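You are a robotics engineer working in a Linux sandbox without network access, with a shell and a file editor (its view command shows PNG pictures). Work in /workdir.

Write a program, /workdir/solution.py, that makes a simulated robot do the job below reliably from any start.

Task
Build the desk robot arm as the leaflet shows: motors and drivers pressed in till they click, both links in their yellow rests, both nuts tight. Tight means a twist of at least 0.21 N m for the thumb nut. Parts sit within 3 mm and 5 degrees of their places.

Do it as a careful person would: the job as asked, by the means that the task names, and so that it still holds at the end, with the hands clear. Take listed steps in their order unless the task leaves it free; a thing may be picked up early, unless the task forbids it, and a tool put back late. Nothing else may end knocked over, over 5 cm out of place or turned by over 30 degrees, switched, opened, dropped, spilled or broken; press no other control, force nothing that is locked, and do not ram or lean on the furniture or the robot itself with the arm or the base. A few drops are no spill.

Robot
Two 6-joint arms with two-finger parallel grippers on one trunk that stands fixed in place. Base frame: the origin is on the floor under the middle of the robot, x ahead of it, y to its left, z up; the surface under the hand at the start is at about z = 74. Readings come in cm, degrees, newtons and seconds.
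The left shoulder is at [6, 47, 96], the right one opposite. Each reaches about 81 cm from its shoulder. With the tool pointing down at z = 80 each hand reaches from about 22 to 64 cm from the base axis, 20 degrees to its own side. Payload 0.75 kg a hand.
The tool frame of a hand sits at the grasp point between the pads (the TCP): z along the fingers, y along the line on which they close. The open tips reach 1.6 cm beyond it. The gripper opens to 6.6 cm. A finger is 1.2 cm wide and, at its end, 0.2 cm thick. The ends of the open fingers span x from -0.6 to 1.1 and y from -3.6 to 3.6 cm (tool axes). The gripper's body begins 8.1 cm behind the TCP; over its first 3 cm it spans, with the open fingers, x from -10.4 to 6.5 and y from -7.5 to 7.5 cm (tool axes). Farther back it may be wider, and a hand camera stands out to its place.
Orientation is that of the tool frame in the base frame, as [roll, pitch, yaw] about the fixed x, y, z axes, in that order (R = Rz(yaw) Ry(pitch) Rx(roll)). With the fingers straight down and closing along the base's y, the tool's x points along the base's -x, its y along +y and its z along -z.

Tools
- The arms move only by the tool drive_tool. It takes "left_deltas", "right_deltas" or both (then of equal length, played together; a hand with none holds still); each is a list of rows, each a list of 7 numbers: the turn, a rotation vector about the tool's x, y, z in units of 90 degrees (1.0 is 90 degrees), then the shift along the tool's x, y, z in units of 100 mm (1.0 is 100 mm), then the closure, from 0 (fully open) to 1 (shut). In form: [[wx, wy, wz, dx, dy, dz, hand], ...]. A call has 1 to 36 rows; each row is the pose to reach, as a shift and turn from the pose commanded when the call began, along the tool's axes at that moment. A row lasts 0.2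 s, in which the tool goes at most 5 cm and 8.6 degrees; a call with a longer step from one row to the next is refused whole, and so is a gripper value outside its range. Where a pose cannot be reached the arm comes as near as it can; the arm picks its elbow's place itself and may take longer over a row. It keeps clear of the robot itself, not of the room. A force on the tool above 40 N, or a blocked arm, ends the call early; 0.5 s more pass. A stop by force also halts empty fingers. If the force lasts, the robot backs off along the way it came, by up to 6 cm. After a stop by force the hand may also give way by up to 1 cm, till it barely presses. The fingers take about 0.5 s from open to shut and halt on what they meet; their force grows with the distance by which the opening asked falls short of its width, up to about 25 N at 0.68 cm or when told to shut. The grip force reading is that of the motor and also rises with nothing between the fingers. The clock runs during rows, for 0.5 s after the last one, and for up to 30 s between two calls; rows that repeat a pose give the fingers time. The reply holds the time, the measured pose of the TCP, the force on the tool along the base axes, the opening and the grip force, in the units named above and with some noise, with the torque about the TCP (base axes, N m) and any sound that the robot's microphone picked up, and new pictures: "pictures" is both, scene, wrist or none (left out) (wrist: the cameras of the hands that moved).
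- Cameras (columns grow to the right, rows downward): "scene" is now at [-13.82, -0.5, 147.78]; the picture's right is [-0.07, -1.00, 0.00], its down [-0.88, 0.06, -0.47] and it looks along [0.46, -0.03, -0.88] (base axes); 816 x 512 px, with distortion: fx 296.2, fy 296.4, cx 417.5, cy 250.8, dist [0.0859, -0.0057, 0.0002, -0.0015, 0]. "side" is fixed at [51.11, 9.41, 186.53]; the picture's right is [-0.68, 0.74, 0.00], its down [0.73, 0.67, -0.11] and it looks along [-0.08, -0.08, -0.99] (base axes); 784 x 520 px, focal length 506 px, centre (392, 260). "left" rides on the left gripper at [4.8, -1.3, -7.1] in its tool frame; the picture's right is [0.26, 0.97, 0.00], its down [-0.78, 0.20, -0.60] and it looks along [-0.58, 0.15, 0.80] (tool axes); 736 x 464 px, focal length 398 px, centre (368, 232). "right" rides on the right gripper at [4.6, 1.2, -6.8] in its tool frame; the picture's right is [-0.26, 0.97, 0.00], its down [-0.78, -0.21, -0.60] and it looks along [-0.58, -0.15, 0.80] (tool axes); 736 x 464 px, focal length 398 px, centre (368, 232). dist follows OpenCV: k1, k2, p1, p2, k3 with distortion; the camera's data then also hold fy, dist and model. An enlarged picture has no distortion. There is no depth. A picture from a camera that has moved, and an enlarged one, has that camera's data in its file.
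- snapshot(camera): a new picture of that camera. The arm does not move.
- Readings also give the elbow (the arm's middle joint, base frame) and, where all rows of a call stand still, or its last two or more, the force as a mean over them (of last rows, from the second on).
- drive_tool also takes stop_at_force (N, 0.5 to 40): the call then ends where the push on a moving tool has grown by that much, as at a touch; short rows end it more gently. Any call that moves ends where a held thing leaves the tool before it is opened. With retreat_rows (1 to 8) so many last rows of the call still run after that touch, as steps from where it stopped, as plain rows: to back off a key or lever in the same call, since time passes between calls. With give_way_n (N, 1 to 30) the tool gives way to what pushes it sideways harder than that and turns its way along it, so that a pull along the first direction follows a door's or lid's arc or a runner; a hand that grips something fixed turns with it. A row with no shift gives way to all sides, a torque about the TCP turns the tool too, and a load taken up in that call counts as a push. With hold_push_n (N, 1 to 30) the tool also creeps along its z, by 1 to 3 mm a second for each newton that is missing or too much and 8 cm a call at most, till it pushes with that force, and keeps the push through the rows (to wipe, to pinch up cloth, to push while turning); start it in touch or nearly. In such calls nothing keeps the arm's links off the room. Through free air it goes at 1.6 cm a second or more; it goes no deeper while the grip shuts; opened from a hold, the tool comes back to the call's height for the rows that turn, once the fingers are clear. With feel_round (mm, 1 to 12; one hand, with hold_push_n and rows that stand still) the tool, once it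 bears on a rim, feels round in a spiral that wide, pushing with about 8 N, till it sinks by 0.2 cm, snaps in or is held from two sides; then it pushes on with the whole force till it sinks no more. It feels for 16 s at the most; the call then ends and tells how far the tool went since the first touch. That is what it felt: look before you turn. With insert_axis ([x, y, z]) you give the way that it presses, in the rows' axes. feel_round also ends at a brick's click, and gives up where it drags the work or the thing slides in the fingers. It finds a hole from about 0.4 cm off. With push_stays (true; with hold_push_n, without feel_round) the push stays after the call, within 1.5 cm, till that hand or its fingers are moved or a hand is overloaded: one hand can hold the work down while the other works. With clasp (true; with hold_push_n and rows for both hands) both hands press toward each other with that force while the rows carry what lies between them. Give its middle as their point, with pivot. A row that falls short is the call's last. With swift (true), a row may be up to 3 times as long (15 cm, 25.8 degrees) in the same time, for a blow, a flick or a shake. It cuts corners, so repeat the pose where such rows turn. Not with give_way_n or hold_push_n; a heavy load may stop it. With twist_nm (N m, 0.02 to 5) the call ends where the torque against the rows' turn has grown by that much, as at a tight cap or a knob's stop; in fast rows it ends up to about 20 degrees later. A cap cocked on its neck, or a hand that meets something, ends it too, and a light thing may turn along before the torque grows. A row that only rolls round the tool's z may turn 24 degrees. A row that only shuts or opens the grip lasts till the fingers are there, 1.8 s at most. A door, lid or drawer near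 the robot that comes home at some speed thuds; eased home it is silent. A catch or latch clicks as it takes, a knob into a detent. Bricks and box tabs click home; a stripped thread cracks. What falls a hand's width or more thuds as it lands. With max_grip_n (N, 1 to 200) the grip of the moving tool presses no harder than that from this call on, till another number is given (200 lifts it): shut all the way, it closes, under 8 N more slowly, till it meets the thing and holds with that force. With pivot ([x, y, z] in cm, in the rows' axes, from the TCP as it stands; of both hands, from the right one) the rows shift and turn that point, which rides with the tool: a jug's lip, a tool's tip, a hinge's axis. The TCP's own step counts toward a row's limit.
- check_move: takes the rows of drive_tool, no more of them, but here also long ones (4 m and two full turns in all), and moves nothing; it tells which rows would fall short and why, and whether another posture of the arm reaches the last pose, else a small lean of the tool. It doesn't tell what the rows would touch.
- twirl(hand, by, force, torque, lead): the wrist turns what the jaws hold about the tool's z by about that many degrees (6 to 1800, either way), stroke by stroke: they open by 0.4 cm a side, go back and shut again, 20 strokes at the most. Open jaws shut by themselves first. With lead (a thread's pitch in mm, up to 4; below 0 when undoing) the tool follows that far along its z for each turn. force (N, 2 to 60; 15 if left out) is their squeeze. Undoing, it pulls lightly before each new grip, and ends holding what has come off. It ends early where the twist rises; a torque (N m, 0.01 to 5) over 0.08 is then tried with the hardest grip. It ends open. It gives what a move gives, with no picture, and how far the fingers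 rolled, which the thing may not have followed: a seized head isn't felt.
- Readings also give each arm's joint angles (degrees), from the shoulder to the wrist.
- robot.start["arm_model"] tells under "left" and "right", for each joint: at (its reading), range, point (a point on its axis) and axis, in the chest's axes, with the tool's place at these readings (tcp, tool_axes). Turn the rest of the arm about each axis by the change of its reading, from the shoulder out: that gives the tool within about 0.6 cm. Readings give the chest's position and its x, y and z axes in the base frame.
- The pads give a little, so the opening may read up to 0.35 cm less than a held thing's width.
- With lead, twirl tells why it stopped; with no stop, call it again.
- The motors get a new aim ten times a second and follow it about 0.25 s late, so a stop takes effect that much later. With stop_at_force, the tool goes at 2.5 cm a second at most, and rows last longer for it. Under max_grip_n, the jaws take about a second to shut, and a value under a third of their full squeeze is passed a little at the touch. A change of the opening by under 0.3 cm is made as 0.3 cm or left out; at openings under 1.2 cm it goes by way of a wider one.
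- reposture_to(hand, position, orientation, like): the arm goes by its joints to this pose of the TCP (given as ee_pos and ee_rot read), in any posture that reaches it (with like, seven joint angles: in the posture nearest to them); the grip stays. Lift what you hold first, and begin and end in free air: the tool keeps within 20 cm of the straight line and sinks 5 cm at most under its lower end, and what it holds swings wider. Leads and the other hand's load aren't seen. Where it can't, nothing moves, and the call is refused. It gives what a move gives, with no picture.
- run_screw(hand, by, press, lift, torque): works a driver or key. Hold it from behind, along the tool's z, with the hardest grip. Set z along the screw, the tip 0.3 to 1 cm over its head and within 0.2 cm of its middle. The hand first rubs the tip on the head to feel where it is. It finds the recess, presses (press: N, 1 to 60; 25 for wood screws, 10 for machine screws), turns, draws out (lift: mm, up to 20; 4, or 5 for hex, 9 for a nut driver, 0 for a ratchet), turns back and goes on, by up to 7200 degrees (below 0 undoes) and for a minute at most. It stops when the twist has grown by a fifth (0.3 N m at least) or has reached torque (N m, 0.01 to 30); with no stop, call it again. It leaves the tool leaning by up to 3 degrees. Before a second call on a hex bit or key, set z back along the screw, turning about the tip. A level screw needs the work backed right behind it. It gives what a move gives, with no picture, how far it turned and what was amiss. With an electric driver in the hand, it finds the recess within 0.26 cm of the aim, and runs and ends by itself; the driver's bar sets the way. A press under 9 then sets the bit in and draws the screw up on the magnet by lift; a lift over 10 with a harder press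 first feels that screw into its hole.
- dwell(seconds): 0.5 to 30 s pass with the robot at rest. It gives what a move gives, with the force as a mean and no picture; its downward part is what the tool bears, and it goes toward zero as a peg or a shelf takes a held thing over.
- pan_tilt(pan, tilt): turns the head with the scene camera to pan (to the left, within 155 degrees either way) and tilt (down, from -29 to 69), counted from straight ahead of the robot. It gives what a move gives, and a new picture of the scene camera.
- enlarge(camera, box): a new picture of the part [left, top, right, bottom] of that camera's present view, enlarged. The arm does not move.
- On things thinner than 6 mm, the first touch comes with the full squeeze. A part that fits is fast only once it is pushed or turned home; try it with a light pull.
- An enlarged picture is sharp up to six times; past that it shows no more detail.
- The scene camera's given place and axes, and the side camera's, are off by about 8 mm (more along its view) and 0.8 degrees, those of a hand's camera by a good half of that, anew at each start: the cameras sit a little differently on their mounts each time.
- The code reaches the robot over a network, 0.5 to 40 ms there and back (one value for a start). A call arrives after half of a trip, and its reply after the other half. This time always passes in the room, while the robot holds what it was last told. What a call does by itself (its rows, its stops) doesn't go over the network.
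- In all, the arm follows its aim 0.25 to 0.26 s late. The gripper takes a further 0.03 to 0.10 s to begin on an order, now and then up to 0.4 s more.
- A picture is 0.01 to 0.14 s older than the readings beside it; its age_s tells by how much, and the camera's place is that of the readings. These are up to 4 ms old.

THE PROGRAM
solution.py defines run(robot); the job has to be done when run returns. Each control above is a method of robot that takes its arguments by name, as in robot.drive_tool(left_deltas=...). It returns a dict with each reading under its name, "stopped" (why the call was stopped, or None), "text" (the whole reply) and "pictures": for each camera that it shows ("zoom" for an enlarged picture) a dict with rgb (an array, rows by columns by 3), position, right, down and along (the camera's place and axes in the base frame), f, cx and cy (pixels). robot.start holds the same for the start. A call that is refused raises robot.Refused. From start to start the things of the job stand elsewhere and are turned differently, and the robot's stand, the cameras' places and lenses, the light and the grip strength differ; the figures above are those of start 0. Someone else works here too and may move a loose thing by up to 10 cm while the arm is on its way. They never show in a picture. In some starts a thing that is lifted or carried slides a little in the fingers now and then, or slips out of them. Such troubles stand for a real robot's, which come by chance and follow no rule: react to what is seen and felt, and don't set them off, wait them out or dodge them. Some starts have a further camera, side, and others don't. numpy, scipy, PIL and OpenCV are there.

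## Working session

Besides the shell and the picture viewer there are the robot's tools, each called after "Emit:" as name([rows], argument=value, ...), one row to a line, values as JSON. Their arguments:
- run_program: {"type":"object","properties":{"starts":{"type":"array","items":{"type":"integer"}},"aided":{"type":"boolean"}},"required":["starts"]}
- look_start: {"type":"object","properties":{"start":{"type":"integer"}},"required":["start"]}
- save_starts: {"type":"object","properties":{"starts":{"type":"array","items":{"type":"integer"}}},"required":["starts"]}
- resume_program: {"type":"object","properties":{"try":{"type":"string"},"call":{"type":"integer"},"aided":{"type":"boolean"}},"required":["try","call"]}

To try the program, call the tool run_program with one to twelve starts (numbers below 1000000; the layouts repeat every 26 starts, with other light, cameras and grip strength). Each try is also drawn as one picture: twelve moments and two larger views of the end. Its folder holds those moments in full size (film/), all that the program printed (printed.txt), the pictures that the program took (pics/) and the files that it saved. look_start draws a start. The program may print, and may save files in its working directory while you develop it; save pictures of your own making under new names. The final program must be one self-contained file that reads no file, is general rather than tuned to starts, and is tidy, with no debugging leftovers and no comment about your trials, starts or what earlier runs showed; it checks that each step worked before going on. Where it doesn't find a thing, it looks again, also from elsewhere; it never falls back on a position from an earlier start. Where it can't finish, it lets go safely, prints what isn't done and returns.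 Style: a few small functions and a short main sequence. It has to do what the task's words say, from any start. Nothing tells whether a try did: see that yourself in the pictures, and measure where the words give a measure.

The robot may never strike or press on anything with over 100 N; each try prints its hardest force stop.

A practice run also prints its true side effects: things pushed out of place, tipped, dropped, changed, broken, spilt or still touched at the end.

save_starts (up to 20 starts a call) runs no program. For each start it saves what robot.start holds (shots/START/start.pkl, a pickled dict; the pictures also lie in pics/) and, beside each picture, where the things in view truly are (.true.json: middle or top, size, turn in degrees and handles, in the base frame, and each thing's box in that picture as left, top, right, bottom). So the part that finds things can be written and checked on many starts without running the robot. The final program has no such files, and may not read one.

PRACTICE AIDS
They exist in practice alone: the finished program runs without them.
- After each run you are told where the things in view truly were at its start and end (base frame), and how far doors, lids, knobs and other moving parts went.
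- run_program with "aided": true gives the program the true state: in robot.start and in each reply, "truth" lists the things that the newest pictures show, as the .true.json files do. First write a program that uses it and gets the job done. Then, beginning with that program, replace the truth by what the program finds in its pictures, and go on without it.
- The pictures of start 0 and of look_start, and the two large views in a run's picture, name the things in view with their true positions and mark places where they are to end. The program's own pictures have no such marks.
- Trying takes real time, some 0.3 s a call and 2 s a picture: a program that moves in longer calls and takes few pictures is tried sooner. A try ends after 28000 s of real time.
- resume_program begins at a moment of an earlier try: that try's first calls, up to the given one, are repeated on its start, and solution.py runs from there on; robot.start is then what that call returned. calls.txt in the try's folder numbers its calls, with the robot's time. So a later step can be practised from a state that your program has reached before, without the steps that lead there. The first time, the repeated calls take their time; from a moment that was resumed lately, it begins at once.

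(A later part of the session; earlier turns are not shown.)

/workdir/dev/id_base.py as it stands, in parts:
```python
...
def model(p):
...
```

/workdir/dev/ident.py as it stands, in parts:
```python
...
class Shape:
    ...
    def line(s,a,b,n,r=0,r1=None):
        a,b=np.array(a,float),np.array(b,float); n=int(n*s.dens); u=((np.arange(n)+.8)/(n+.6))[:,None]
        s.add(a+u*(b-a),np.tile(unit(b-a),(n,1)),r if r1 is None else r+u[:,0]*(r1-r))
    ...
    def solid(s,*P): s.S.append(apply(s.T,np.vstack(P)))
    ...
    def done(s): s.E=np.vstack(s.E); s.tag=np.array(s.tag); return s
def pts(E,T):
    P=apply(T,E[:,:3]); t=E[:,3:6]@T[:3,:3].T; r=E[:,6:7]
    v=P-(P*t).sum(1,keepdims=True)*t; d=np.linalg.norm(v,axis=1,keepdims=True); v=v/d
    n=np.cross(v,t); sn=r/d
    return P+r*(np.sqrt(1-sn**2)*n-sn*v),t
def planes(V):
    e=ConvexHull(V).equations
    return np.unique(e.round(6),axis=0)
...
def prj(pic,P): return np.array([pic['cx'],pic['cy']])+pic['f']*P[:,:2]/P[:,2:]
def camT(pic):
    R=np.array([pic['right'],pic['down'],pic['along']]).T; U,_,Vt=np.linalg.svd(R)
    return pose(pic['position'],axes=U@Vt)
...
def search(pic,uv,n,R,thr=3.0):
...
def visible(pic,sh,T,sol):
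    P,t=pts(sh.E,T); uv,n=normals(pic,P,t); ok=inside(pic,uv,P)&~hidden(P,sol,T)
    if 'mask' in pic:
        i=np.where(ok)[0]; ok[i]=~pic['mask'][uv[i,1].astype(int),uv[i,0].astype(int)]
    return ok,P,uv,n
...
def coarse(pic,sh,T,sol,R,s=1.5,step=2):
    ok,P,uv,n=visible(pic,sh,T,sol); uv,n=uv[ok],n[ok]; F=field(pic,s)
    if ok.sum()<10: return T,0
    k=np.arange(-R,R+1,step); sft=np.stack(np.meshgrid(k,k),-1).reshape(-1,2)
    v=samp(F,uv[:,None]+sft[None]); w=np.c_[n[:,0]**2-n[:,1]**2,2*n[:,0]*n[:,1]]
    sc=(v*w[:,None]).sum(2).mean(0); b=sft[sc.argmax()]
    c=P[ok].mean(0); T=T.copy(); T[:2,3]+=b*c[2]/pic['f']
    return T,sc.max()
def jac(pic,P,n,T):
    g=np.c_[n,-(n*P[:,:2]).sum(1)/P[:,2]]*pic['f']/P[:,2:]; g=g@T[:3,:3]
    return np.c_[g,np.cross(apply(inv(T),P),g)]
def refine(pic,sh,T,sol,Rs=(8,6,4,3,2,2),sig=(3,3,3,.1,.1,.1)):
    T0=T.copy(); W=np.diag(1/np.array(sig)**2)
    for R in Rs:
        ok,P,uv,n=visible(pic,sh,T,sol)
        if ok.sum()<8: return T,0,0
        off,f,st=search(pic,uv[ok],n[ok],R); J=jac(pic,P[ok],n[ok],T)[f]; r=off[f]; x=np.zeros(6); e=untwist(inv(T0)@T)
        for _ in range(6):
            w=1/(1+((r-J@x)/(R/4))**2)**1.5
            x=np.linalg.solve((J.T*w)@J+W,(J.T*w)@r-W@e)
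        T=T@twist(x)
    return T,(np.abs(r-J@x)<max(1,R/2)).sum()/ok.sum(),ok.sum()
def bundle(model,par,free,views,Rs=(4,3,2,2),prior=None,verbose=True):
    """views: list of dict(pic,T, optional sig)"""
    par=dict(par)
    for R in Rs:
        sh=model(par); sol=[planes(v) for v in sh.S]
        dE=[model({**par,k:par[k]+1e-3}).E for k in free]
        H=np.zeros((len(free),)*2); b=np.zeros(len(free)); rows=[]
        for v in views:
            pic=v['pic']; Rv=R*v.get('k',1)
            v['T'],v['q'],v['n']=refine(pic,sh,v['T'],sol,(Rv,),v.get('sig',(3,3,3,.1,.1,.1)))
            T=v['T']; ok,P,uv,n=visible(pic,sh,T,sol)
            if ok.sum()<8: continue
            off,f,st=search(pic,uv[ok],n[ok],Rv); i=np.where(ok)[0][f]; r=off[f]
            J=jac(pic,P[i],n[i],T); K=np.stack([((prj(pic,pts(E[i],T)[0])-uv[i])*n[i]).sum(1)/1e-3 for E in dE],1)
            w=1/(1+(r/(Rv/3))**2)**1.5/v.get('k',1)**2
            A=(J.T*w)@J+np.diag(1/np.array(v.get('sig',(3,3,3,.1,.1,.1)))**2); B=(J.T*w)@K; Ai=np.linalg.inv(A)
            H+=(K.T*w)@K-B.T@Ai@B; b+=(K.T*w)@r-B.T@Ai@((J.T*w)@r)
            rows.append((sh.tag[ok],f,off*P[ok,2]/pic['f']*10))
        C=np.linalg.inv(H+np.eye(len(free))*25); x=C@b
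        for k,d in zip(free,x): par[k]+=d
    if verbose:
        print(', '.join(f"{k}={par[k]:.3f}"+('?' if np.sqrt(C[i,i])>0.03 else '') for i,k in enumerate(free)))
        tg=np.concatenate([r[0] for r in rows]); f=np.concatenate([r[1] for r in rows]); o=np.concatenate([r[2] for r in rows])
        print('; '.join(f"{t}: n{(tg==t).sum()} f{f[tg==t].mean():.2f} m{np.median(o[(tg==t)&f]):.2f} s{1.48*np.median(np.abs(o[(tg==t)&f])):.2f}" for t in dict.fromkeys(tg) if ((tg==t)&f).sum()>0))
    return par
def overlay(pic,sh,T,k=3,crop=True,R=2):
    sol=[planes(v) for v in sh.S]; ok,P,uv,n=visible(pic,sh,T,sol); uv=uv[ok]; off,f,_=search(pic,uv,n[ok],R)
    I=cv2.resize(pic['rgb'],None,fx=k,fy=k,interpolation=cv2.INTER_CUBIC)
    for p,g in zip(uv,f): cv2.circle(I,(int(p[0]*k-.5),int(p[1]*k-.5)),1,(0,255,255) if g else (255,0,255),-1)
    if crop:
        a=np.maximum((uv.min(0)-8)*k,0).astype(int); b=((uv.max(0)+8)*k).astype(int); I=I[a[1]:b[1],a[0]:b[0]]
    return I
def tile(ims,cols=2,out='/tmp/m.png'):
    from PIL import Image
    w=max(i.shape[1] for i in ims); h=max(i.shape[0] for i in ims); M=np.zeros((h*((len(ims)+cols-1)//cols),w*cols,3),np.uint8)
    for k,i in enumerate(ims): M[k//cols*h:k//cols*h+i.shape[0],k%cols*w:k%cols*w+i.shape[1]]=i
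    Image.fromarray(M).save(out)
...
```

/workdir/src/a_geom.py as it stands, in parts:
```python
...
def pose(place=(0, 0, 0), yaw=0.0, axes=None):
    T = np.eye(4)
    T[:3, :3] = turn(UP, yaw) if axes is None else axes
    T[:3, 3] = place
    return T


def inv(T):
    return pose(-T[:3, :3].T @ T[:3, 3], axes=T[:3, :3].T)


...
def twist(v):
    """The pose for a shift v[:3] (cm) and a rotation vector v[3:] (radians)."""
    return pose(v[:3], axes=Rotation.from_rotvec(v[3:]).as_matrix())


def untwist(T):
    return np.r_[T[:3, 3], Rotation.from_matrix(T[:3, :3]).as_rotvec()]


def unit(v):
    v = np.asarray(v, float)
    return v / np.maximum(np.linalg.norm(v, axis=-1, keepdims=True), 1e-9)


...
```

```bash
cd /workdir; python3 - <<'EOF'
import pickle,numpy as np,sys
sys.path.insert(0,'dev')
from ident import tile
log=pickle.load(open('runs/010_start10/log.pkl','rb'))
p0=None
for r in log:
    if r['tag'] in('stair0','stair','dwell'):
        p=np.array(r['left_ee_pos']); c=r['cmd'][1]
        if p0 is None: p0=c; q0=np.array(r['left_joint angles'])
        print(r['t'],((c-p0)*10).round(1),((p-p0)*10).round(1),r['left_ee_rot'],r['left_wrist_force'],(np.array(r['left_joint angles'])-q0).round(1)[[0,1,3,4,5,6]])
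tile([r['pictures']['left']['rgb'][::-1,::-1] for r in log if r['tag']=='side']+[log[i]['pictures']['left']['rgb'][::-1,::-1] for i in(2,4)])
EOF
```

```text
46.6 [0. 0. 0.] [-0.8  0.8  3.5] [-179.8, 0.4, 135.0] [-8.2, 9.3, -1.2] [0. 0. 0. 0. 0. 0.]
47.6 [1. 0. 0.] [0.3 0.1 3.7] [-179.8, 0.4, 135.0] [-8.8, 7.8, -1.9] [ 0.   0.4 -0.7  0.   0.3  0. ]
48.5 [2. 0. 0.] [ 0.7 -0.2  4. ] [-179.8, 0.4, 135.0] [-8.0, 7.1, -1.5] [ 0.   0.5 -0.9  0.   0.5  0. ]
49.4 [3. 0. 0.] [ 1.5 -1.1  3. ] [-179.8, 0.3, 135.0] [-7.4, 8.6, -2.2] [ 0.   0.8 -1.3  0.   0.5  0. ]
50.3 [4. 0. 0.] [ 2.3 -0.5  2.9] [-179.8, 0.3, 135.1] [-9.2, 8.6, -1.1] [-0.1  0.9 -1.4  0.   0.6  0. ]
51.3 [5. 0. 0.] [ 3.1 -0.9  2.9] [-179.8, 0.3, 135.1] [-9.6, 8.2, -2.5] [-0.1  1.1 -1.8  0.   0.8  0. ]
52.2 [6. 0. 0.] [ 4.7 -1.1  3.6] [-179.8, 0.3, 135.1] [-9.3, 7.6, -1.9] [-0.2  1.3 -2.4  0.   1.1 -0.1]
53.1 [5. 0. 0.] [ 4.8 -1.1  3.6] [-179.8, 0.3, 135.1] [-4.2, 2.9, -0.5] [-0.2  1.3 -2.4  0.   1.1 -0.1]
54.0 [4. 0. 0.] [ 4.8 -1.   3.5] [-179.8, 0.3, 135.1] [-0.2, -0.7, 0.8] [-0.3  1.3 -2.4  0.   1.1 -0.1]
55.0 [3. 0. 0.] [ 4.3 -0.7  2.9] [-179.8, 0.2, 135.1] [3.6, -3.3, 2.5] [-0.2  1.3 -2.2  0.   1.  -0.1]
55.9 [2. 0. 0.] [ 3.3 -1.2  1.5] [-179.8, 0.1, 135.0] [3.7, -3.9, 2.2] [-0.1  1.3 -2.   0.   0.9 -0.1]
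56.8 [1. 0. 0.] [ 2.2 -0.8  0.2] [-179.8, -0.1, 135.0] [3.5, -3.1, 1.5] [-0.1  1.3 -1.7  0.   0.9 -0.1]
57.7 [0. 0. 0.] [ 1.  -0.1 -1.6] [-179.8, -0.4, 135.0] [5.9, -4.7, 2.3] [ 0.   1.3 -1.3  0.   0.7  0. ]
58.7 [-1.  0.  0.] [ 0.1 -0.3 -3.1] [-179.8, -0.5, 135.0] [5.2, -6.4, 2.4] [ 0.   1.3 -1.   0.   0.5  0. ]
59.6 [-2.  0.  0.] [-1.2 -0.1 -5.3] [-179.7, -0.6, 135.0] [6.5, -6.2, 2.3] [ 0.1  1.3 -0.6  0.1  0.3  0.1]
60.5 [-3.  0.  0.] [-1.6  0.4 -6.6] [-179.7, -0.8, 135.0] [6.7, -6.4, 1.2] [ 0.1  1.3 -0.3  0.1  0.2  0.1]
61.4 [-2.  0.  0.] [-1.6  0.4 -6.6] [-179.7, -0.8, 135.0] [3.2, -3.2, 0.0] [ 0.1  1.3 -0.3  0.1  0.2  0.1]
62.4 [-1.  0.  0.] [-1.6  0.4 -6.5] [-179.7, -0.8, 135.0] [-0.2, 0.2, -0.5] [ 0.1  1.3 -0.3  0.1  0.2  0.1]
63.3 [0. 0. 0.] [-1.5  0.3 -6.3] [-179.7, -0.7, 135.0] [-4.3, 2.8, -2.5] [ 0.1  1.3 -0.4  0.1  0.2  0.1]
64.2 [0. 1. 0.] [-1.3  0.4 -6.1] [-179.7, -0.7, 135.0] [0.8, -0.9, -0.4] [ 0.1  1.3 -0.4  0.1  0.2  0.1]
65.1 [0. 2. 0.] [-0.7  1.1 -5.9] [-179.7, -0.7, 135.1] [3.8, -4.3, 0.4] [-0.1  1.2 -0.4  0.1  0.2  0. ]
66.0 [0. 3. 0.] [-0.7  1.3 -6.3] [-179.7, -0.7, 135.1] [6.4, -6.7, 1.4] [-0.1  1.2 -0.3  0.1  0.1  0. ]
67.0 [0. 4. 0.] [-0.7  2.8 -8.6] [-179.7, -0.9, 135.1] [7.5, -6.7, 0.3] [-0.2  1.2  0.2  0.1 -0.2 -0.1]
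67.9 [0. 5. 0.] [ 0.   3.6 -8.6] [-179.7, -0.9, 135.1] [5.2, -5.6, 0.7] [-0.3  1.2  0.2  0.1 -0.2 -0.2]
68.8 [0. 6. 0.] [ -0.3   5.2 -10.2] [-179.7, -1.2, 135.1] [8.0, -9.0, 1.6] [-0.4  1.2  0.6  0.1 -0.3 -0.4]
69.8 [0. 5. 0.] [ -0.2   5.2 -10.1] [-179.7, -1.1, 135.1] [3.1, -2.9, -1.0] [-0.4  1.2  0.6  0.1 -0.3 -0.4]
70.7 [0. 4. 0.] [-0.2  5.1 -9.9] [-179.7, -1.1, 135.1] [-0.6, 0.3, -1.5] [-0.4  1.1  0.6  0.1 -0.3 -0.4]
71.6 [0. 3. 0.] [ 0.3  4.6 -9.2] [-179.7, -0.9, 135.0] [-3.8, 4.3, -3.8] [-0.4  1.1  0.5  0.1 -0.3 -0.4]
72.5 [0. 2. 0.] [-0.2  3.8 -8.9] [-179.7, -0.9, 134.9] [-3.1, 2.8, -3.3] [-0.3  1.1  0.4  0.1 -0.3 -0.4]
73.5 [0. 1. 0.] [ 0.   3.  -7.2] [-179.7, -0.7, 134.9] [-4.5, 5.6, -2.1] [-0.3  1.1  0.1  0.1 -0.1 -0.3]
74.4 [0. 0. 0.] [ 0.2  1.4 -4.9] [-179.7, -0.5, 134.9] [-5.8, 5.9, -2.8] [-0.2  1.1 -0.4  0.1  0.1 -0.2]
75.3 [ 0. -1.  0.] [ 0.   0.2 -3.5] [-179.7, -0.3, 134.9] [-6.5, 6.5, -3.0] [-0.1  1.1 -0.6  0.1  0.2 -0.1]
76.2 [ 0. -2.  0.] [ 0.  -0.9 -2. ] [-179.7, -0.2, 134.9] [-6.6, 6.4, -2.9] [ 0.1  1.1 -0.9  0.1  0.4  0. ]
77.2 [ 0. -3.  0.] [-0.2 -1.4 -1.8] [-179.7, -0.2, 134.9] [-6.1, 6.0, -2.7] [ 0.1  1.1 -1.   0.1  0.4  0. ]
78.1 [ 0. -2.  0.] [-0.1 -1.7 -1.6] [-179.7, -0.1, 134.9] [-5.3, 5.4, -2.8] [ 0.1  1.1 -1.   0.1  0.4  0.1]
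79.0 [ 0. -1.  0.] [-0.1 -1.8 -1.4] [-179.7, -0.1, 134.9] [-3.4, 1.7, -1.2] [ 0.1  1.1 -1.1  0.1  0.4  0.1]
79.9 [0. 0. 0.] [-0.1 -1.8 -1.4] [-179.7, -0.1, 134.9] [0.6, -1.4, 0.0] [ 0.1  1.1 -1.1  0.1  0.4  0.1]
80.9 [0. 0. 1.] [ 0.  -1.7 -1.5] [-179.7, -0.1, 134.9] [-0.5, 1.5, -0.1] [ 0.1  1.1 -1.1  0.1  0.4  0.1]
81.8 [0. 0. 2.] [-0.2 -1.4 -1.4] [-179.7, -0.2, 134.9] [-2.9, 1.9, -1.5] [ 0.1  1.1 -1.1  0.1  0.5  0.1]
82.7 [0. 0. 3.] [-0.5 -1.  -1.3] [-179.7, -0.3, 135.0] [-1.7, 0.8, -1.7] [ 0.1  1.1 -1.1  0.1  0.6  0.1]
83.6 [0. 0. 4.] [-0.4 -1.  -1.2] [-179.7, -0.3, 135.0] [-2.8, 1.0, -1.5] [ 0.1  1.1 -1.1  0.2  0.6  0. ]
84.6 [0. 0. 5.] [-0.6 -0.7 -1.1] [-179.7, -0.4, 135.0] [-0.3, 0.8, -1.0] [ 0.1  1.1 -1.1  0.2  0.8  0. ]
85.5 [0. 0. 6.] [-1.3 -0.3 -1. ] [-179.6, -0.6, 135.0] [-3.1, 3.2, -2.3] [ 0.1  1.1 -1.2  0.2  1.   0. ]
86.4 [0. 0. 5.] [-1.2 -0.4 -0.7] [-179.6, -0.6, 135.0] [-3.1, 2.7, -2.5] [ 0.1  1.1 -1.2  0.2  1.   0. ]
87.3 [0. 0. 4.] [-1.1 -0.4 -0.6] [-179.6, -0.6, 135.0] [2.2, -1.8, -0.1] [ 0.1  1.1 -1.2  0.2  1.   0. ]
88.3 [0. 0. 3.] [-1.1 -0.4 -0.6] [-179.6, -0.6, 135.0] [4.1, -4.3, 0.6] [ 0.1  1.1 -1.2  0.2  1.   0. ]
89.2 [0. 0. 2.] [-1.  -0.5 -0.7] [-179.6, -0.5, 135.0] [1.6, -1.9, 0.6] [ 0.1  1.1 -1.2  0.2  0.9  0. ]
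90.1 [0. 0. 1.] [-0.3 -0.8 -0.6] [-179.6, -0.3, 135.0] [1.7, -1.6, 0.6] [ 0.1  1.1 -1.2  0.2  0.7  0. ]
91.0 [0. 0. 0.] [-0.2 -0.9 -0.7] [-179.6, -0.3, 135.0] [1.9, -2.1, 1.2] [ 0.1  1.1 -1.1  0.2  0.6  0. ]
92.0 [ 0.  0. -1.] [ 0.1 -1.2 -0.9] [-179.6, -0.1, 135.0] [1.8, -2.6, 1.9] [ 0.   1.1 -1.1  0.2  0.5  0. ]
92.9 [ 0.  0. -2.] [ 0.7 -1.7 -1.6] [-179.6, 0.0, 135.0] [4.5, -3.4, 2.6] [ 0.   1.1 -1.   0.2  0.2  0. ]
93.8 [ 0.  0. -3.] [ 0.4 -1.5 -2.2] [-179.6, 0.0, 135.0] [3.4, -4.3, 2.9] [ 0.   1.1 -0.9  0.2  0.1  0. ]
94.7 [ 0.  0. -2.] [ 0.4 -1.4 -2.4] [-179.6, 0.0, 135.0] [2.6, -2.4, 1.3] [ 0.   1.1 -0.8  0.2  0.1  0. ]
95.7 [ 0.  0. -1.] [ 0.3 -1.3 -2.5] [-179.6, 0.0, 135.0] [1.4, -0.1, -0.6] [ 0.   1.1 -0.8  0.2  0.1  0. ]
96.6 [0. 0. 0.] [ 0.3 -1.2 -2.6] [-179.6, 0.0, 135.0] [0.9, -0.4, -0.8] [ 0.   1.1 -0.8  0.2  0.1  0. ]
98.1 [0. 0. 0.] [ 0.2 -1.2 -2.6] [-179.6, -0.1, 135.0] [1.4, -1.2, -0.7] [ 0.   1.1 -0.8  0.2  0.1  0. ]
100.6 [0. 0. 0.] [ 0.1 -1.  -2.6] [-179.6, -0.1, 135.0] [0.6, -0.4, -0.3] [ 0.   1.1 -0.8  0.2  0.1  0. ]
105.1 [0. 0. 0.] [-0.1 -0.8 -2.6] [-179.6, -0.1, 135.0] [0.1, -0.1, -0.5] [ 0.   1.1 -0.8  0.2  0.2  0. ]
113.7 [0. 0. 0.] [-0.2 -0.6 -2.6] [-179.6, -0.2, 135.0] [0.2, -0.2, 0.0] [ 0.   1.1 -0.8  0.2  0.2  0. ]
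```

View /tmp/m.png

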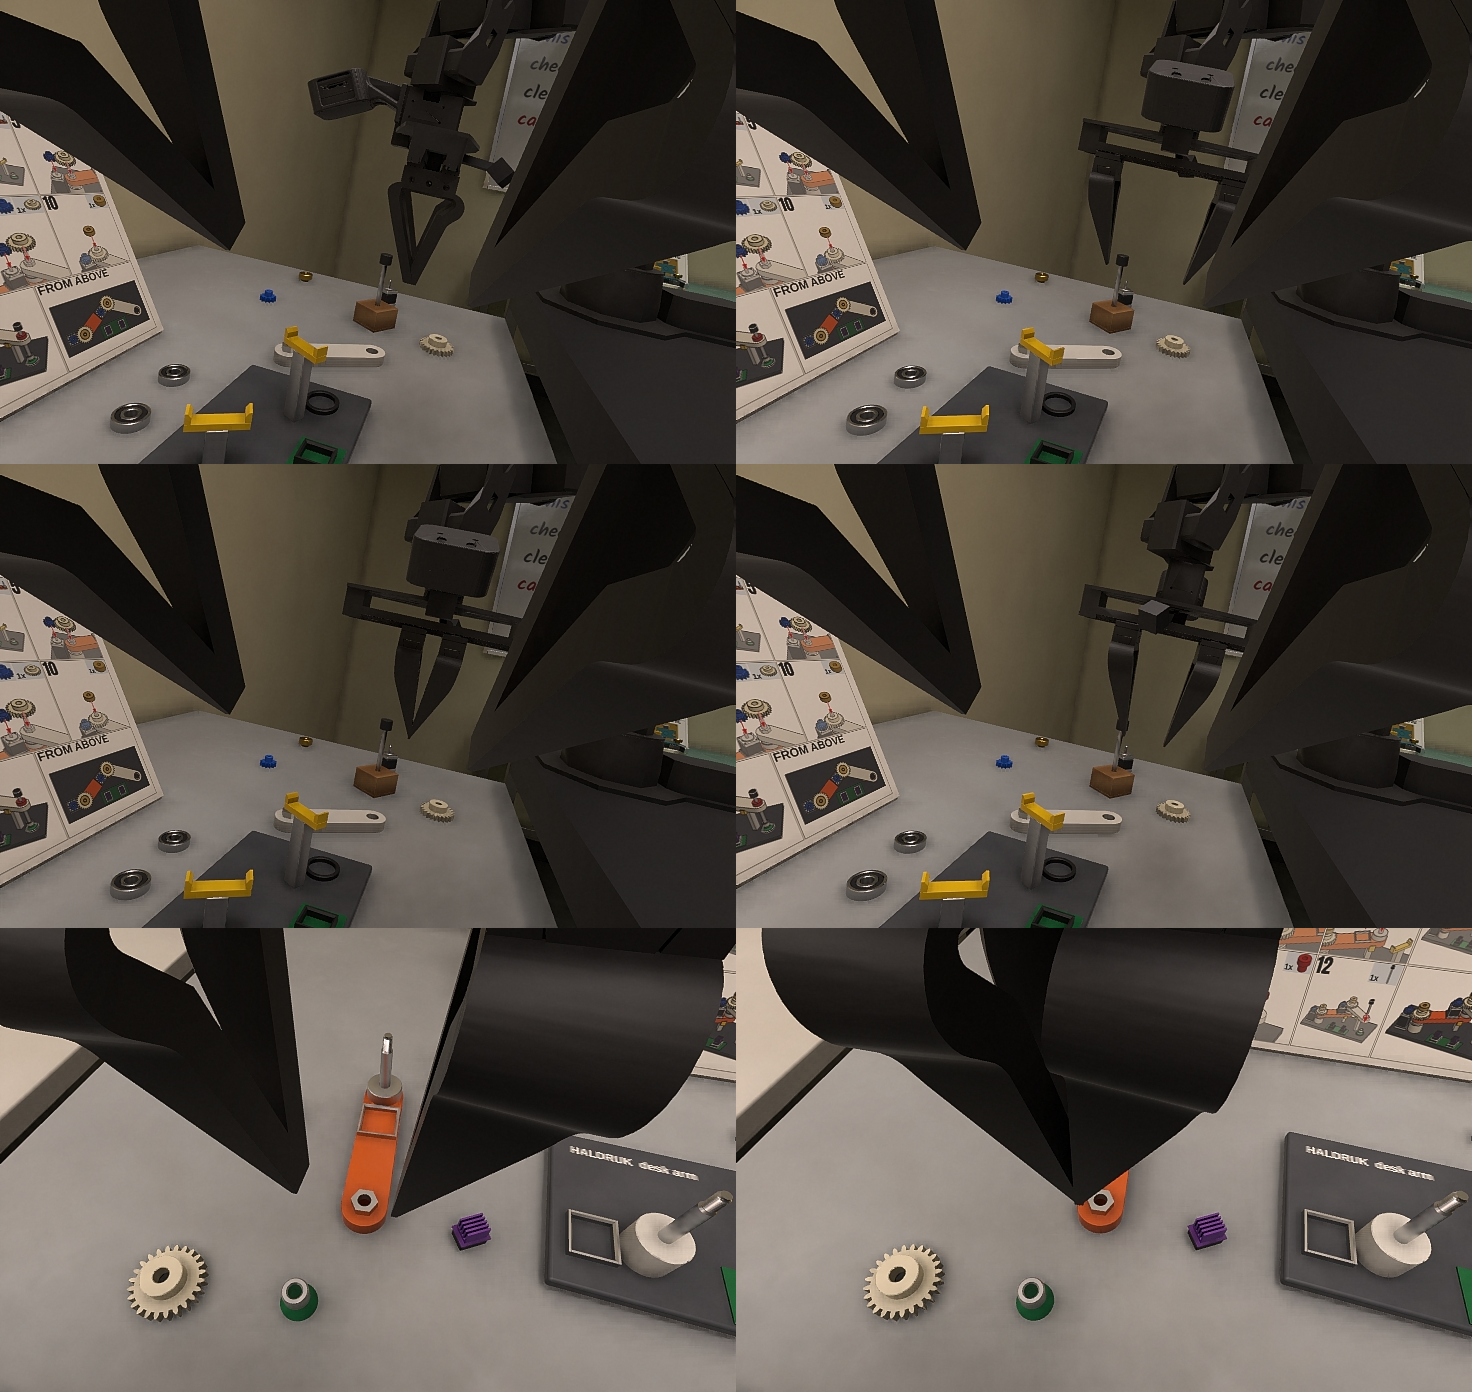

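```bash
cd /workdir; cat > dev/id_finger.py <<'EOF'
from ident import *
def RPY(r): return Rotation.from_euler('xyz',r,degrees=True).as_matrix()
def toolT(r,side): return pose(r[side+'_ee_pos'],axes=RPY(r[side+'_ee_rot']))
F0=dict(xa=.75,xb=-.45,zt=1.6,yi=0.0,th=.2,xa2=2.0,xb2=-1.6,yi2=.35,th2=1.3)
Z2=-2.5
def finger(p,o):
    globals().update(p); s=Shape()
    for g in(1,-1):
        A=np.array([[xa,g*(o/2+yi),zt],[xb,g*(o/2+yi),zt],[xb,g*(o/2+yi+th),zt],[xa,g*(o/2+yi+th),zt]])
        B=np.array([[xa2,g*(o/2+yi2),Z2],[xb2,g*(o/2+yi2),Z2],[xb2,g*(o/2+yi2+th2),Z2],[xa2,g*(o/2+yi2+th2),Z2]])
        s.cur='tip'; s.line(A[0],A[1],8); s.cur='tipth'; s.line(A[0],A[3],2)
        s.cur='in+'; s.line(A[0],B[0],12); s.cur='in-'; s.line(A[1],B[1],16); s.cur='out+'; s.line(A[3],B[3],16)
        s.solid(A,B)
    return s.done()
if __name__=='__main__':
    from scipy.optimize import least_squares
    log=pickle.load(open('/workdir/runs/010_start10/log.pkl','rb'))
    r=log[0]; pic=r['pictures']['left']; T=inv(camT(pic))@toolT(r,'left')
    print(inv(T).round(3), pic['f'])
    views=[]
    for s in range(26):
        st=pickle.load(open(f'/workdir/shots/{s}/start.pkl','rb'))
        for side in('left','right'):
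            pic=st['pictures'][side]; T=inv(camT(pic))@toolT(st,side)
            if s<4: print(s,side,inv(T)[:3,3].round(2),inv(T)[:3,2].round(3),pic['f'],pic['rgb'].shape,st[side+'_opening'])
            views.append(dict(pic=pic,T=T,T0=T,sig=(1,1,1,.008,.008,.008),side=side))
    sh=finger(F0,6.6); sol=[planes(v) for v in sh.S]
    for v in views:
        T,sc=coarse(v['pic'],sh,v['T'],sol,40,4,3); v['T'],q,n=refine(v['pic'],sh,T,sol,(20,15,10,8,6),v['sig']); v['pic'].pop('F4')
    tile([overlay(v['pic'],sh,v['T'],2,False,4)[::-1,::-1][200:800] for v in views[:2]],1)
    pickle.dump(views,open('/tmp/fv.pkl','wb'))
EOF
cd dev; python3 id_finger.py
```

```text
[[ 2.560e-01 -7.760e-01 -5.770e-01  4.837e+00]
 [ 9.670e-01  2.050e-01  1.540e-01 -1.244e+00]
 [-2.000e-03 -5.970e-01  8.020e-01 -7.106e+00]
 [ 0.000e+00  0.000e+00  0.000e+00  1.000e+00]] 398.1
0 left [ 4.83 -1.19 -7.1 ] [-0.578  0.154  0.802] 398.1 (464, 736, 3) 6.61
0 right [ 4.68  1.11 -6.78] [-0.577 -0.152  0.802] 398.1 (464, 736, 3) 6.61
1 left [ 4.79 -1.35 -7.07] [-0.577  0.153  0.802] 398.1 (464, 736, 3) 6.59
1 right [ 4.77  1.4  -7.08] [-0.577 -0.152  0.803] 398.1 (464, 736, 3) 6.59
2 left [ 4.84 -1.28 -7.07] [-0.576  0.153  0.803] 398.1 (464, 736, 3) 6.59
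2 right [ 4.64  1.18 -7.08] [-0.577 -0.153  0.802] 398.1 (464, 736, 3) 6.59
3 left [ 4.77 -1.24 -7.09] [-0.576  0.152  0.803] 398.1 (464, 736, 3) 6.6
3 right [ 4.97  1.26 -7.09] [-0.577 -0.153  0.802] 398.1 (464, 736, 3) 6.6
```

View /tmp/m.png

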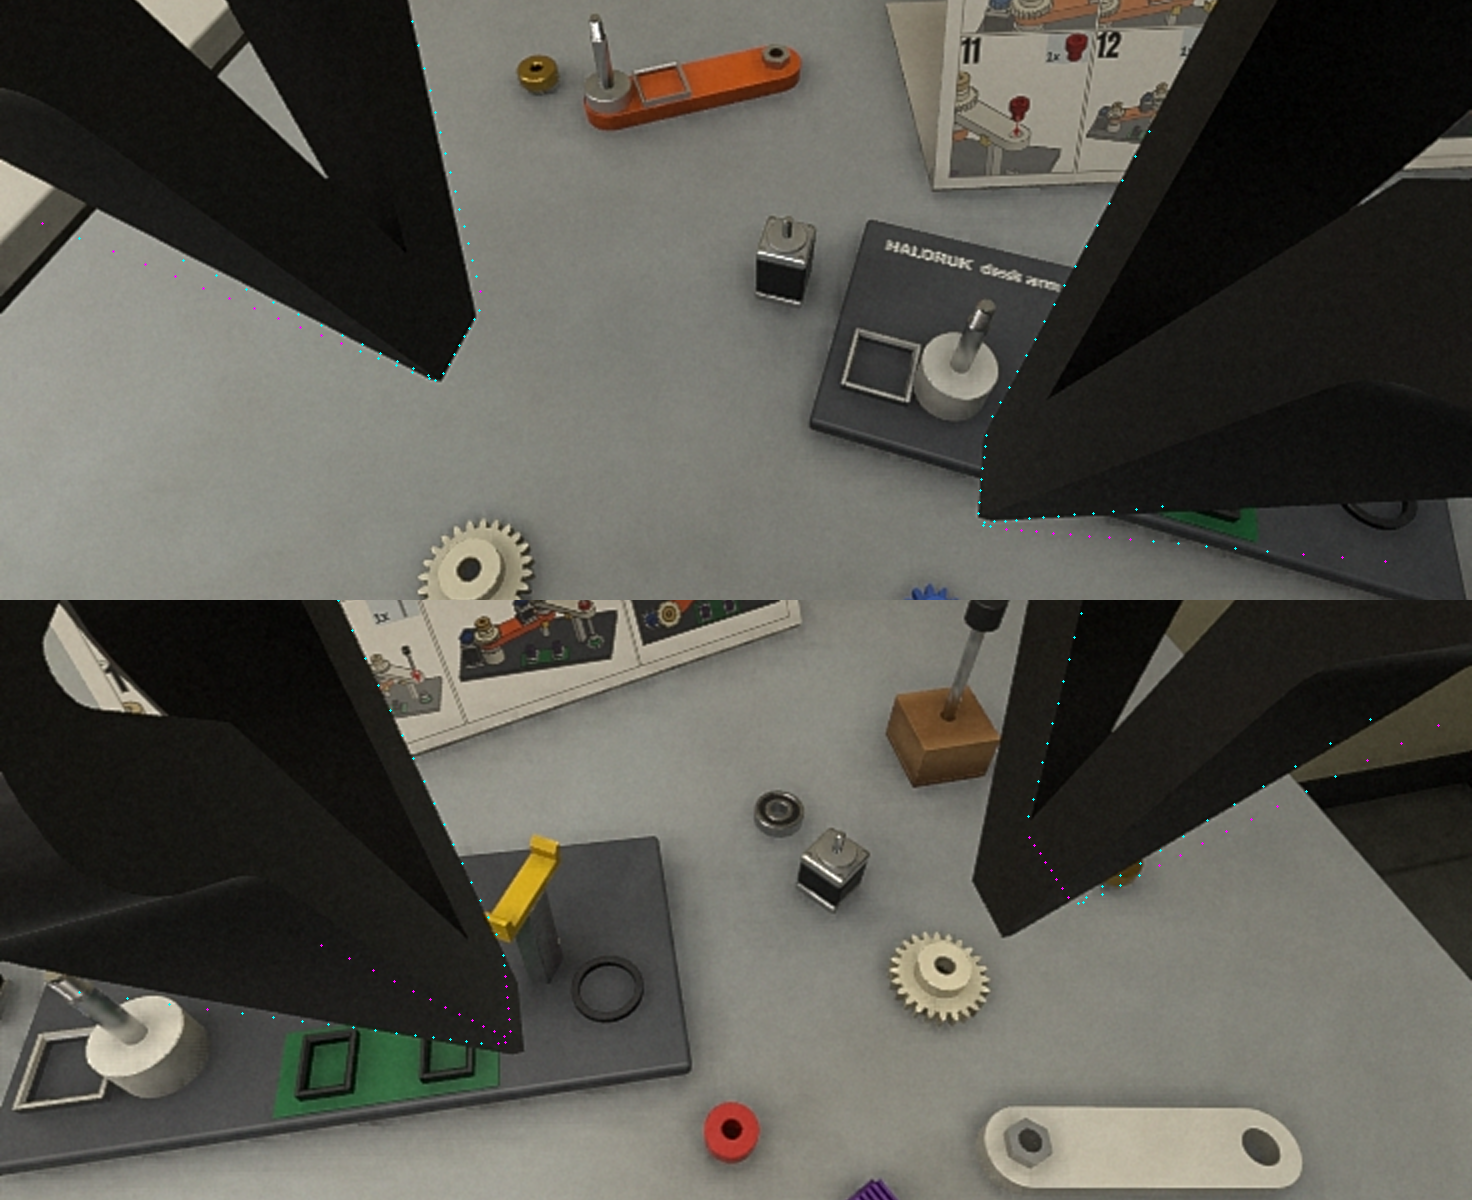

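```bash
cd /workdir/dev; python3 - <<'EOF'
import re
s=open('ident.py').read()
s=s.replace("""        sh=model(par); sol=[planes(v) for v in sh.S]
        dE=[model({**par,k:par[k]+1e-3}).E for k in free]
""","""        cache={}
""").replace("""            pic=v['pic']; Rv=R*v.get('k',1)
""","""            pic=v['pic']; Rv=R*v.get('k',1); arg=v.get('arg',())
            if arg not in cache:
                sh=model(par,*arg); cache[arg]=(sh,[planes(u) for u in sh.S],[model({**par,k:par[k]+1e-3},*arg).E for k in free])
            sh,sol,dE=cache[arg]
""").replace("def refine(pic,sh,T,sol,Rs=(8,6,4,3,2,2),sig=(3,3,3,.1,.1,.1)):\n    T0=T.copy();","def refine(pic,sh,T,sol,Rs=(8,6,4,3,2,2),sig=(3,3,3,.1,.1,.1),T0=None):\n    T0=T.copy() if T0 is None else T0;").replace("v.get('sig',(3,3,3,.1,.1,.1)))\n            T=v['T']","v.get('sig',(3,3,3,.1,.1,.1)),v.get('T0'))\n            T=v['T']")
open('ident.py','w').write(s)
EOF
cat > /tmp/f2.py <<'EOF'
import sys; sys.path.insert(0,'/workdir/dev')
from id_finger import *
log=pickle.load(open('/workdir/runs/010_start10/log.pkl','rb'))
V=[]
p=dict(F0,xa2=1.8,th2=1.2,xb2=-1.5)
def init(pic,T0,o,side,p):
    sh=finger(p,o); sol=[planes(v) for v in sh.S]; best=None
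    for d in(-.6,-.3,0,.3,.6):
        T=T0.copy(); T[:3,3]+=unit(T[:3,3])*d
        T,sc=coarse(pic,sh,T,sol,40,3,3)
        if best is None or sc>best[0]: best=(sc,T)
    pic.pop('F3')
    sig=(.5,.5,.5,.008,.008,.008)
    T,q,n=refine(pic,sh,best[1],sol,(12,10,8,6),sig,T0)
    return dict(pic=pic,T=T,T0=T0,sig=sig,side=side,arg=(o,))
for r in log[:10]:
    side=r['cmd'][0]; pic=r['pictures'][side]; o=r[side+'_opening']
    if o>1: V.append(init(pic,inv(camT(pic))@toolT(r,side),o,side,p))
p=bundle(finger,p,['xa2','xb2','th2','xb'],V,(12,10,8,6,4,3,2))
for s in range(26):
    st=pickle.load(open(f'/workdir/shots/{s}/start.pkl','rb'))
    for side in('left','right'):
        pic=st['pictures'][side]; V.append(init(pic,inv(camT(pic))@toolT(st,side),6.6,side,p))
p=bundle(finger,p,['xa2','xb2','th2','xb','yi2','th','yi'],V,(6,4,3,3,2,2,2))
for side in('left','right'):
    D=np.array([np.r_[inv(v['T'])[:3,3]-inv(v['T0'])[:3,3],np.degrees(untwist(inv(v['T0'])@v['T'])[3:]),v['q']] for v in V if v['side']==side])
    print(D[:7].round(2)); D=D[4:]; D=D[D[:,6]>.7]; print(len(D),D.mean(0).round(2),D.std(0).round(2))
tile([overlay(v['pic'],finger(p,*v['arg']),v['T'],2,False,2)[::-1,::-1][200:700] for v in (V[2],V[5],V[9])],1)
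EOF
python3 /tmp/f2.py
```

```text
xa2=1.659, xb2=-1.523, th2=1.486, xb=-0.243
tip: n121 f1.00 m0.01 s0.08; tipth: n32 f1.00 m0.11 s0.23; in+: n192 f0.48 m0.02 s0.11; in-: n241 f1.00 m-0.00 s0.06; out+: n256 f0.99 m-0.00 s0.03
xa2=1.601, xb2=-1.671, th2=1.527, xb=-0.261, yi2=0.419, th=0.161, yi=0.036
tip: n954 f0.89 m-0.00 s0.04; tipth: n240 f0.96 m-0.00 s0.04; in+: n1440 f0.37 m0.05 s0.12; in-: n1905 f0.97 m-0.00 s0.03; out+: n1886 f0.96 m-0.00 s0.03
[[ 0.89 -0.79 -0.58 -0.08 -0.34 -0.03  0.96]
 [ 0.92 -0.79 -0.68 -0.15 -0.44 -0.19  0.94]
 [ 0.96 -0.81 -0.77 -0.13 -0.49 -0.22  0.87]
 [ 0.95 -0.81 -0.65  0.18 -0.38 -0.08  0.78]
 [-0.35 -0.21 -0.24 -0.53  0.22 -0.1   0.84]
 [ 0.18 -0.17 -0.11 -0.47  0.05  0.35  0.88]
 [-0.04  0.07 -0.31 -0.44  0.31  0.29  0.82]]
20 [ 0.02 -0.   -0.1  -0.14  0.23  0.12  0.86] [0.3  0.33 0.43 0.25 0.18 0.23 0.04]
[[-0.23 -0.27 -0.45  0.24  0.69 -0.09  0.86]
 [-0.23 -0.23 -0.51  0.24  0.55 -0.08  0.78]
 [-0.19 -0.22 -0.64  0.27  0.5  -0.13  0.81]
 [-0.12 -0.24 -0.83  0.37  0.39 -0.13  0.83]
 [ 0.3   0.8   0.32  0.11  0.03 -0.1   0.45]
 [-0.11  0.    0.03 -0.29  0.14 -0.35  0.79]
 [ 0.03  0.64  0.36  0.4   0.36 -0.23  0.75]]
23 [ 0.05  0.03 -0.15 -0.01  0.25 -0.09  0.8 ] [0.28 0.34 0.35 0.24 0.21 0.16 0.05]
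```

View /tmp/m.png

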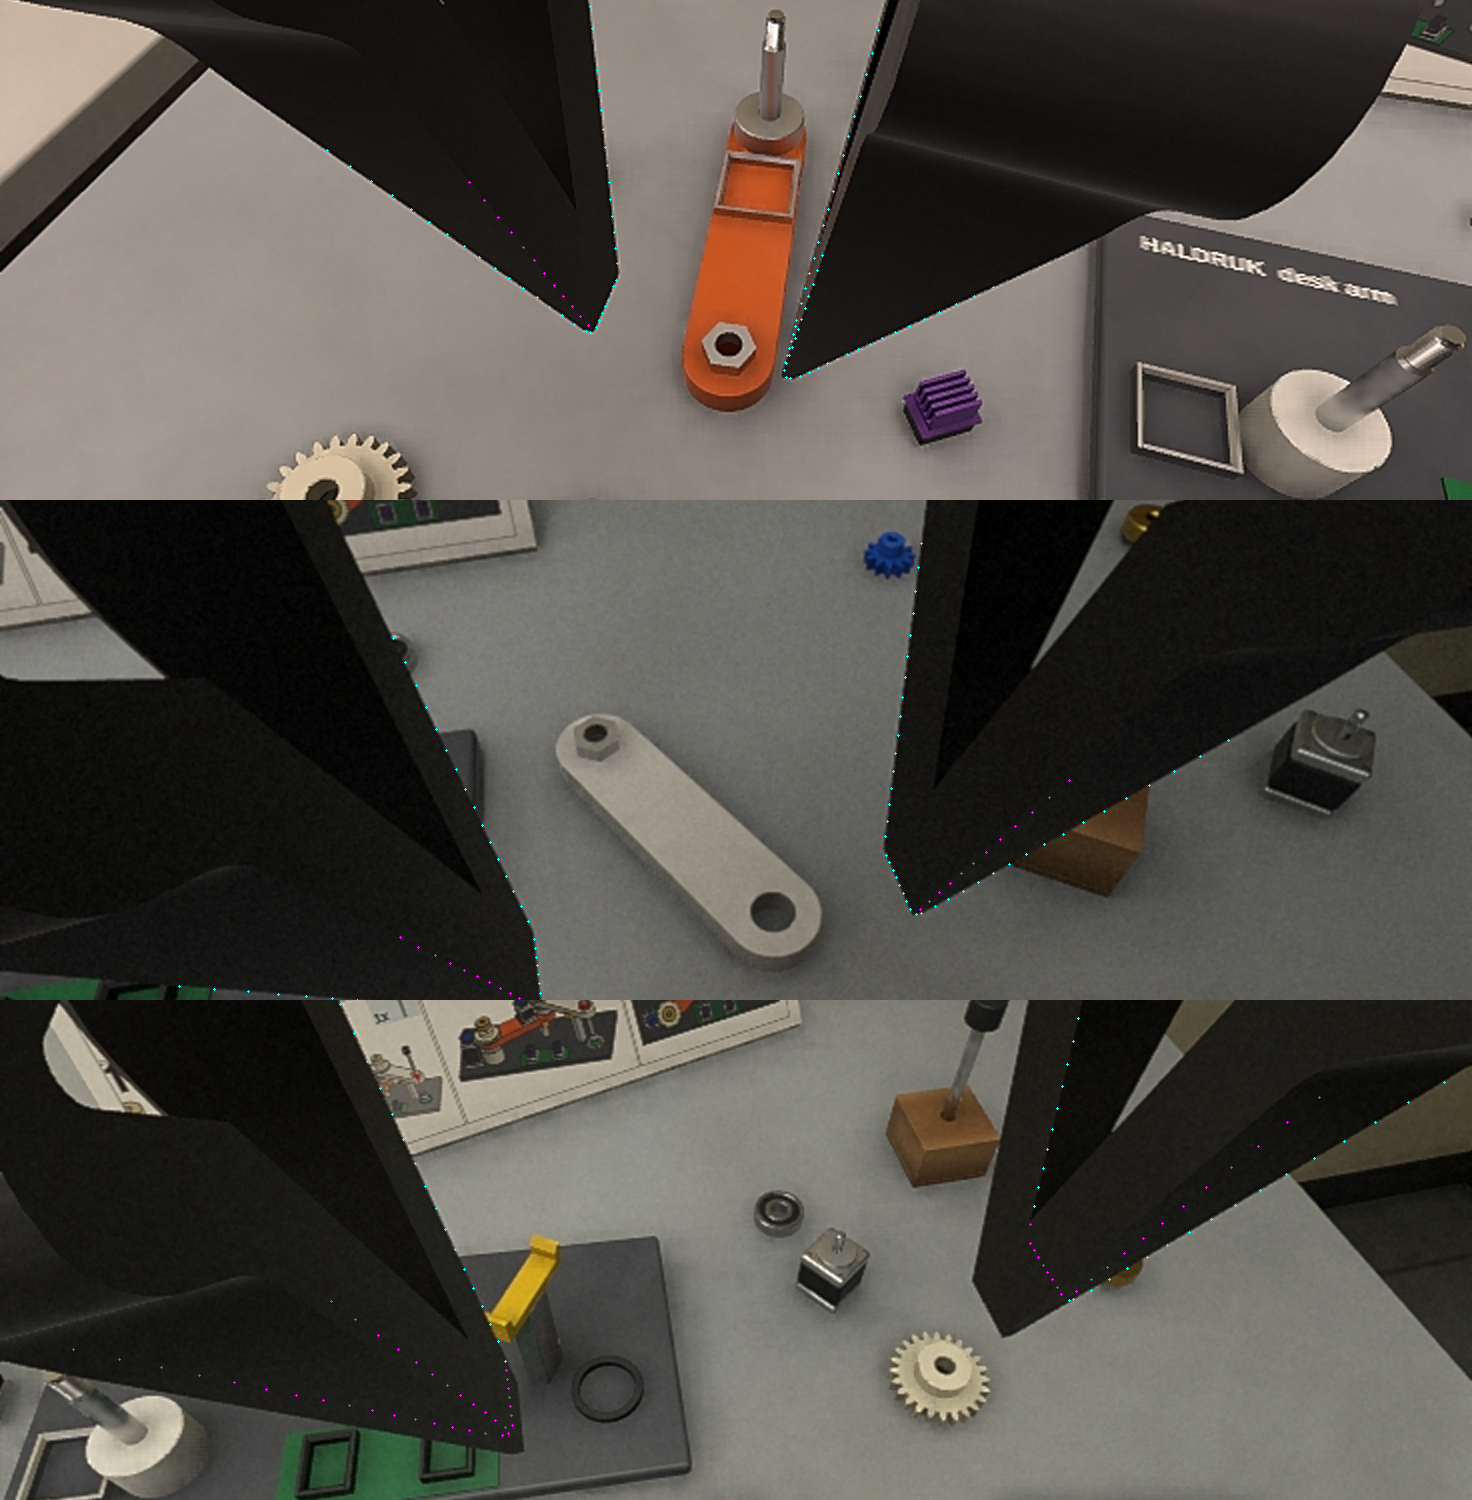

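```bash
cd /workdir/dev; cat >> ident.py <<'EOF'
def gather(pic,sh,T,R):
    sol=[planes(v) for v in sh.S]; ok,P,uv,n=visible(pic,sh,T,sol); off,f,st=search(pic,uv[ok],n[ok],R); i=np.where(ok)[0][f]
    return i,uv[i]+off[f,None]*n[i],n[i]
def resid(pic,sh,T,g):
    i,m,n=g; return ((prj(pic,pts(sh.E[i],T)[0])-m)*n).sum(1)
EOF
cat > /tmp/f3.py <<'EOF'
exec(open('/tmp/f2.py').read().split("for side in('left','right'):\n    D=")[0])
G={}
for k,v in enumerate(V):
    if v['q']>.7: G.setdefault(v['side'] if k<8 else k,[]).append(v)
G=list(G.values()); Ts=[g[0]['T'] for g in G]
free=['xa2','xb2','th2','xb','yi2','th','yi','xa','zt']
for R in(4,3,2):
    gs=[[gather(v['pic'],finger(p,*v['arg']),T,R) for v in g] for g,T in zip(G,Ts)]
    def res(x):
        q={**p,**dict(zip(free,x))}; sh={}; out=[]
        for j,(g,T) in enumerate(zip(G,Ts)):
            T=T@twist(x[9+6*j:15+6*j])
            for v,m in zip(g,gs[j]):
                if v['arg'] not in sh: sh[v['arg']]=finger(q,*v['arg'])
                r=resid(v['pic'],sh[v['arg']],T,m)/0.3; out.append(r/(1+r*r/4)**.25*(1 if len(g)>1 else .4))
            out.append(untwist(inv(g[0]['T0'])@T)/[.3,.3,.3,.004,.004,.004])
        return np.concatenate(out)
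    s=least_squares(res,np.r_[[p[k] for k in free],np.zeros(6*len(G))],max_nfev=8)
    p.update(zip(free,s.x)); Ts=[T@twist(s.x[9+6*j:15+6*j]) for j,T in enumerate(Ts)]
    C=np.linalg.inv(s.jac.T@s.jac)
    print({k:(round(float(p[k]),3),round(float(np.sqrt(C[i,i])),3)) for i,k in enumerate(free)})
for g,T in zip(G[:2],Ts):
    print((inv(T)[:3,3]).round(2),np.degrees(untwist(inv(g[0]['T0'])@T)[3:]).round(2))
    for v in g:
        T1,q,n=refine(v['pic'],finger(p,*v['arg']),T,[planes(u) for u in finger(p,*v['arg']).S],(2,2,2),(.4,.4,.4,.004,.004,.004),v['T0']); print('  ',v['arg'],T1[:3,3].round(3),inv(T1)[:3,3].round(2))
for side in('left','right'):
    D=np.array([inv(T)[:3,3] for g,T in zip(G,Ts) if g[0]['side']==side]); print(D.mean(0).round(2),D.std(0).round(2))
    D=np.array([inv(g[0]['T0'])[:3,3] for g,T in zip(G,Ts) if g[0]['side']==side]); print(D.mean(0).round(2),D.std(0).round(2))
EOF
time python3 /tmp/f3.py | tail -20
```

```text
tip: n121 f1.00 m0.01 s0.08; tipth: n32 f1.00 m0.11 s0.23; in+: n192 f0.48 m0.02 s0.11; in-: n241 f1.00 m-0.00 s0.06; out+: n256 f0.99 m-0.00 s0.03
xa2=1.601, xb2=-1.671, th2=1.527, xb=-0.261, yi2=0.419, th=0.161, yi=0.036
tip: n954 f0.89 m-0.00 s0.04; tipth: n240 f0.96 m-0.00 s0.04; in+: n1440 f0.37 m0.05 s0.12; in-: n1905 f0.97 m-0.00 s0.03; out+: n1886 f0.96 m-0.00 s0.03
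{'xa2': (1.605, 0.046), 'xb2': (-1.716, 0.048), 'th2': (1.577, 0.015), 'xb': (-0.223, 0.045), 'yi2': (0.413, 0.005), 'th': (0.157, 0.003), 'yi': (0.001, 0.001), 'xa': (0.782, 0.045), 'zt': (1.663, 0.045)}
{'xa2': (1.606, 0.046), 'xb2': (-1.72, 0.048), 'th2': (1.578, 0.016), 'xb': (-0.221, 0.045), 'yi2': (0.415, 0.005), 'th': (0.161, 0.003), 'yi': (0.0, 0.001), 'xa': (0.782, 0.045), 'zt': (1.668, 0.045)}
{'xa2': (1.606, 0.046), 'xb2': (-1.722, 0.048), 'th2': (1.578, 0.016), 'xb': (-0.22, 0.045), 'yi2': (0.416, 0.005), 'th': (0.164, 0.003), 'yi': (-0.0, 0.001), 'xa': (0.781, 0.045), 'zt': (1.666, 0.045)}
[ 5.66 -2.01 -7.55] [-0.04 -0.68 -0.1 ]
   (6.59,) [0.474 0.401 9.621] [ 5.69 -2.02 -7.51]
   (4.6,) [0.473 0.398 9.648] [ 5.72 -2.   -7.53]
   (2.6,) [0.474 0.399 9.643] [ 5.73 -2.01 -7.52]
   (1.29,) [0.458 0.44  9.373] [ 5.6  -1.99 -7.27]
[ 4.53  0.87 -7.41] [0.4  0.35 0.03]
   (6.59,) [ 0.228 -0.756  8.678] [ 4.51  0.93 -7.4 ]
   (4.6,) [ 0.229 -0.762  8.698] [ 4.52  0.94 -7.42]
   (2.6,) [ 0.234 -0.767  8.718] [ 4.51  0.92 -7.44]
   (1.29,) [ 0.235 -0.75   8.652] [ 4.49  0.91 -7.38]
[ 4.81 -1.31 -7.07] [0.35 0.37 0.43]
[ 4.8  -1.27 -7.09] [0.04 0.04 0.02]
[ 4.79  1.28 -7.1 ] [0.27 0.34 0.34]
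[ 4.81  1.26 -7.08] [0.1  0.09 0.01]
real	0m47.451s
user	0m51.933s
sys	0m0.492s
```

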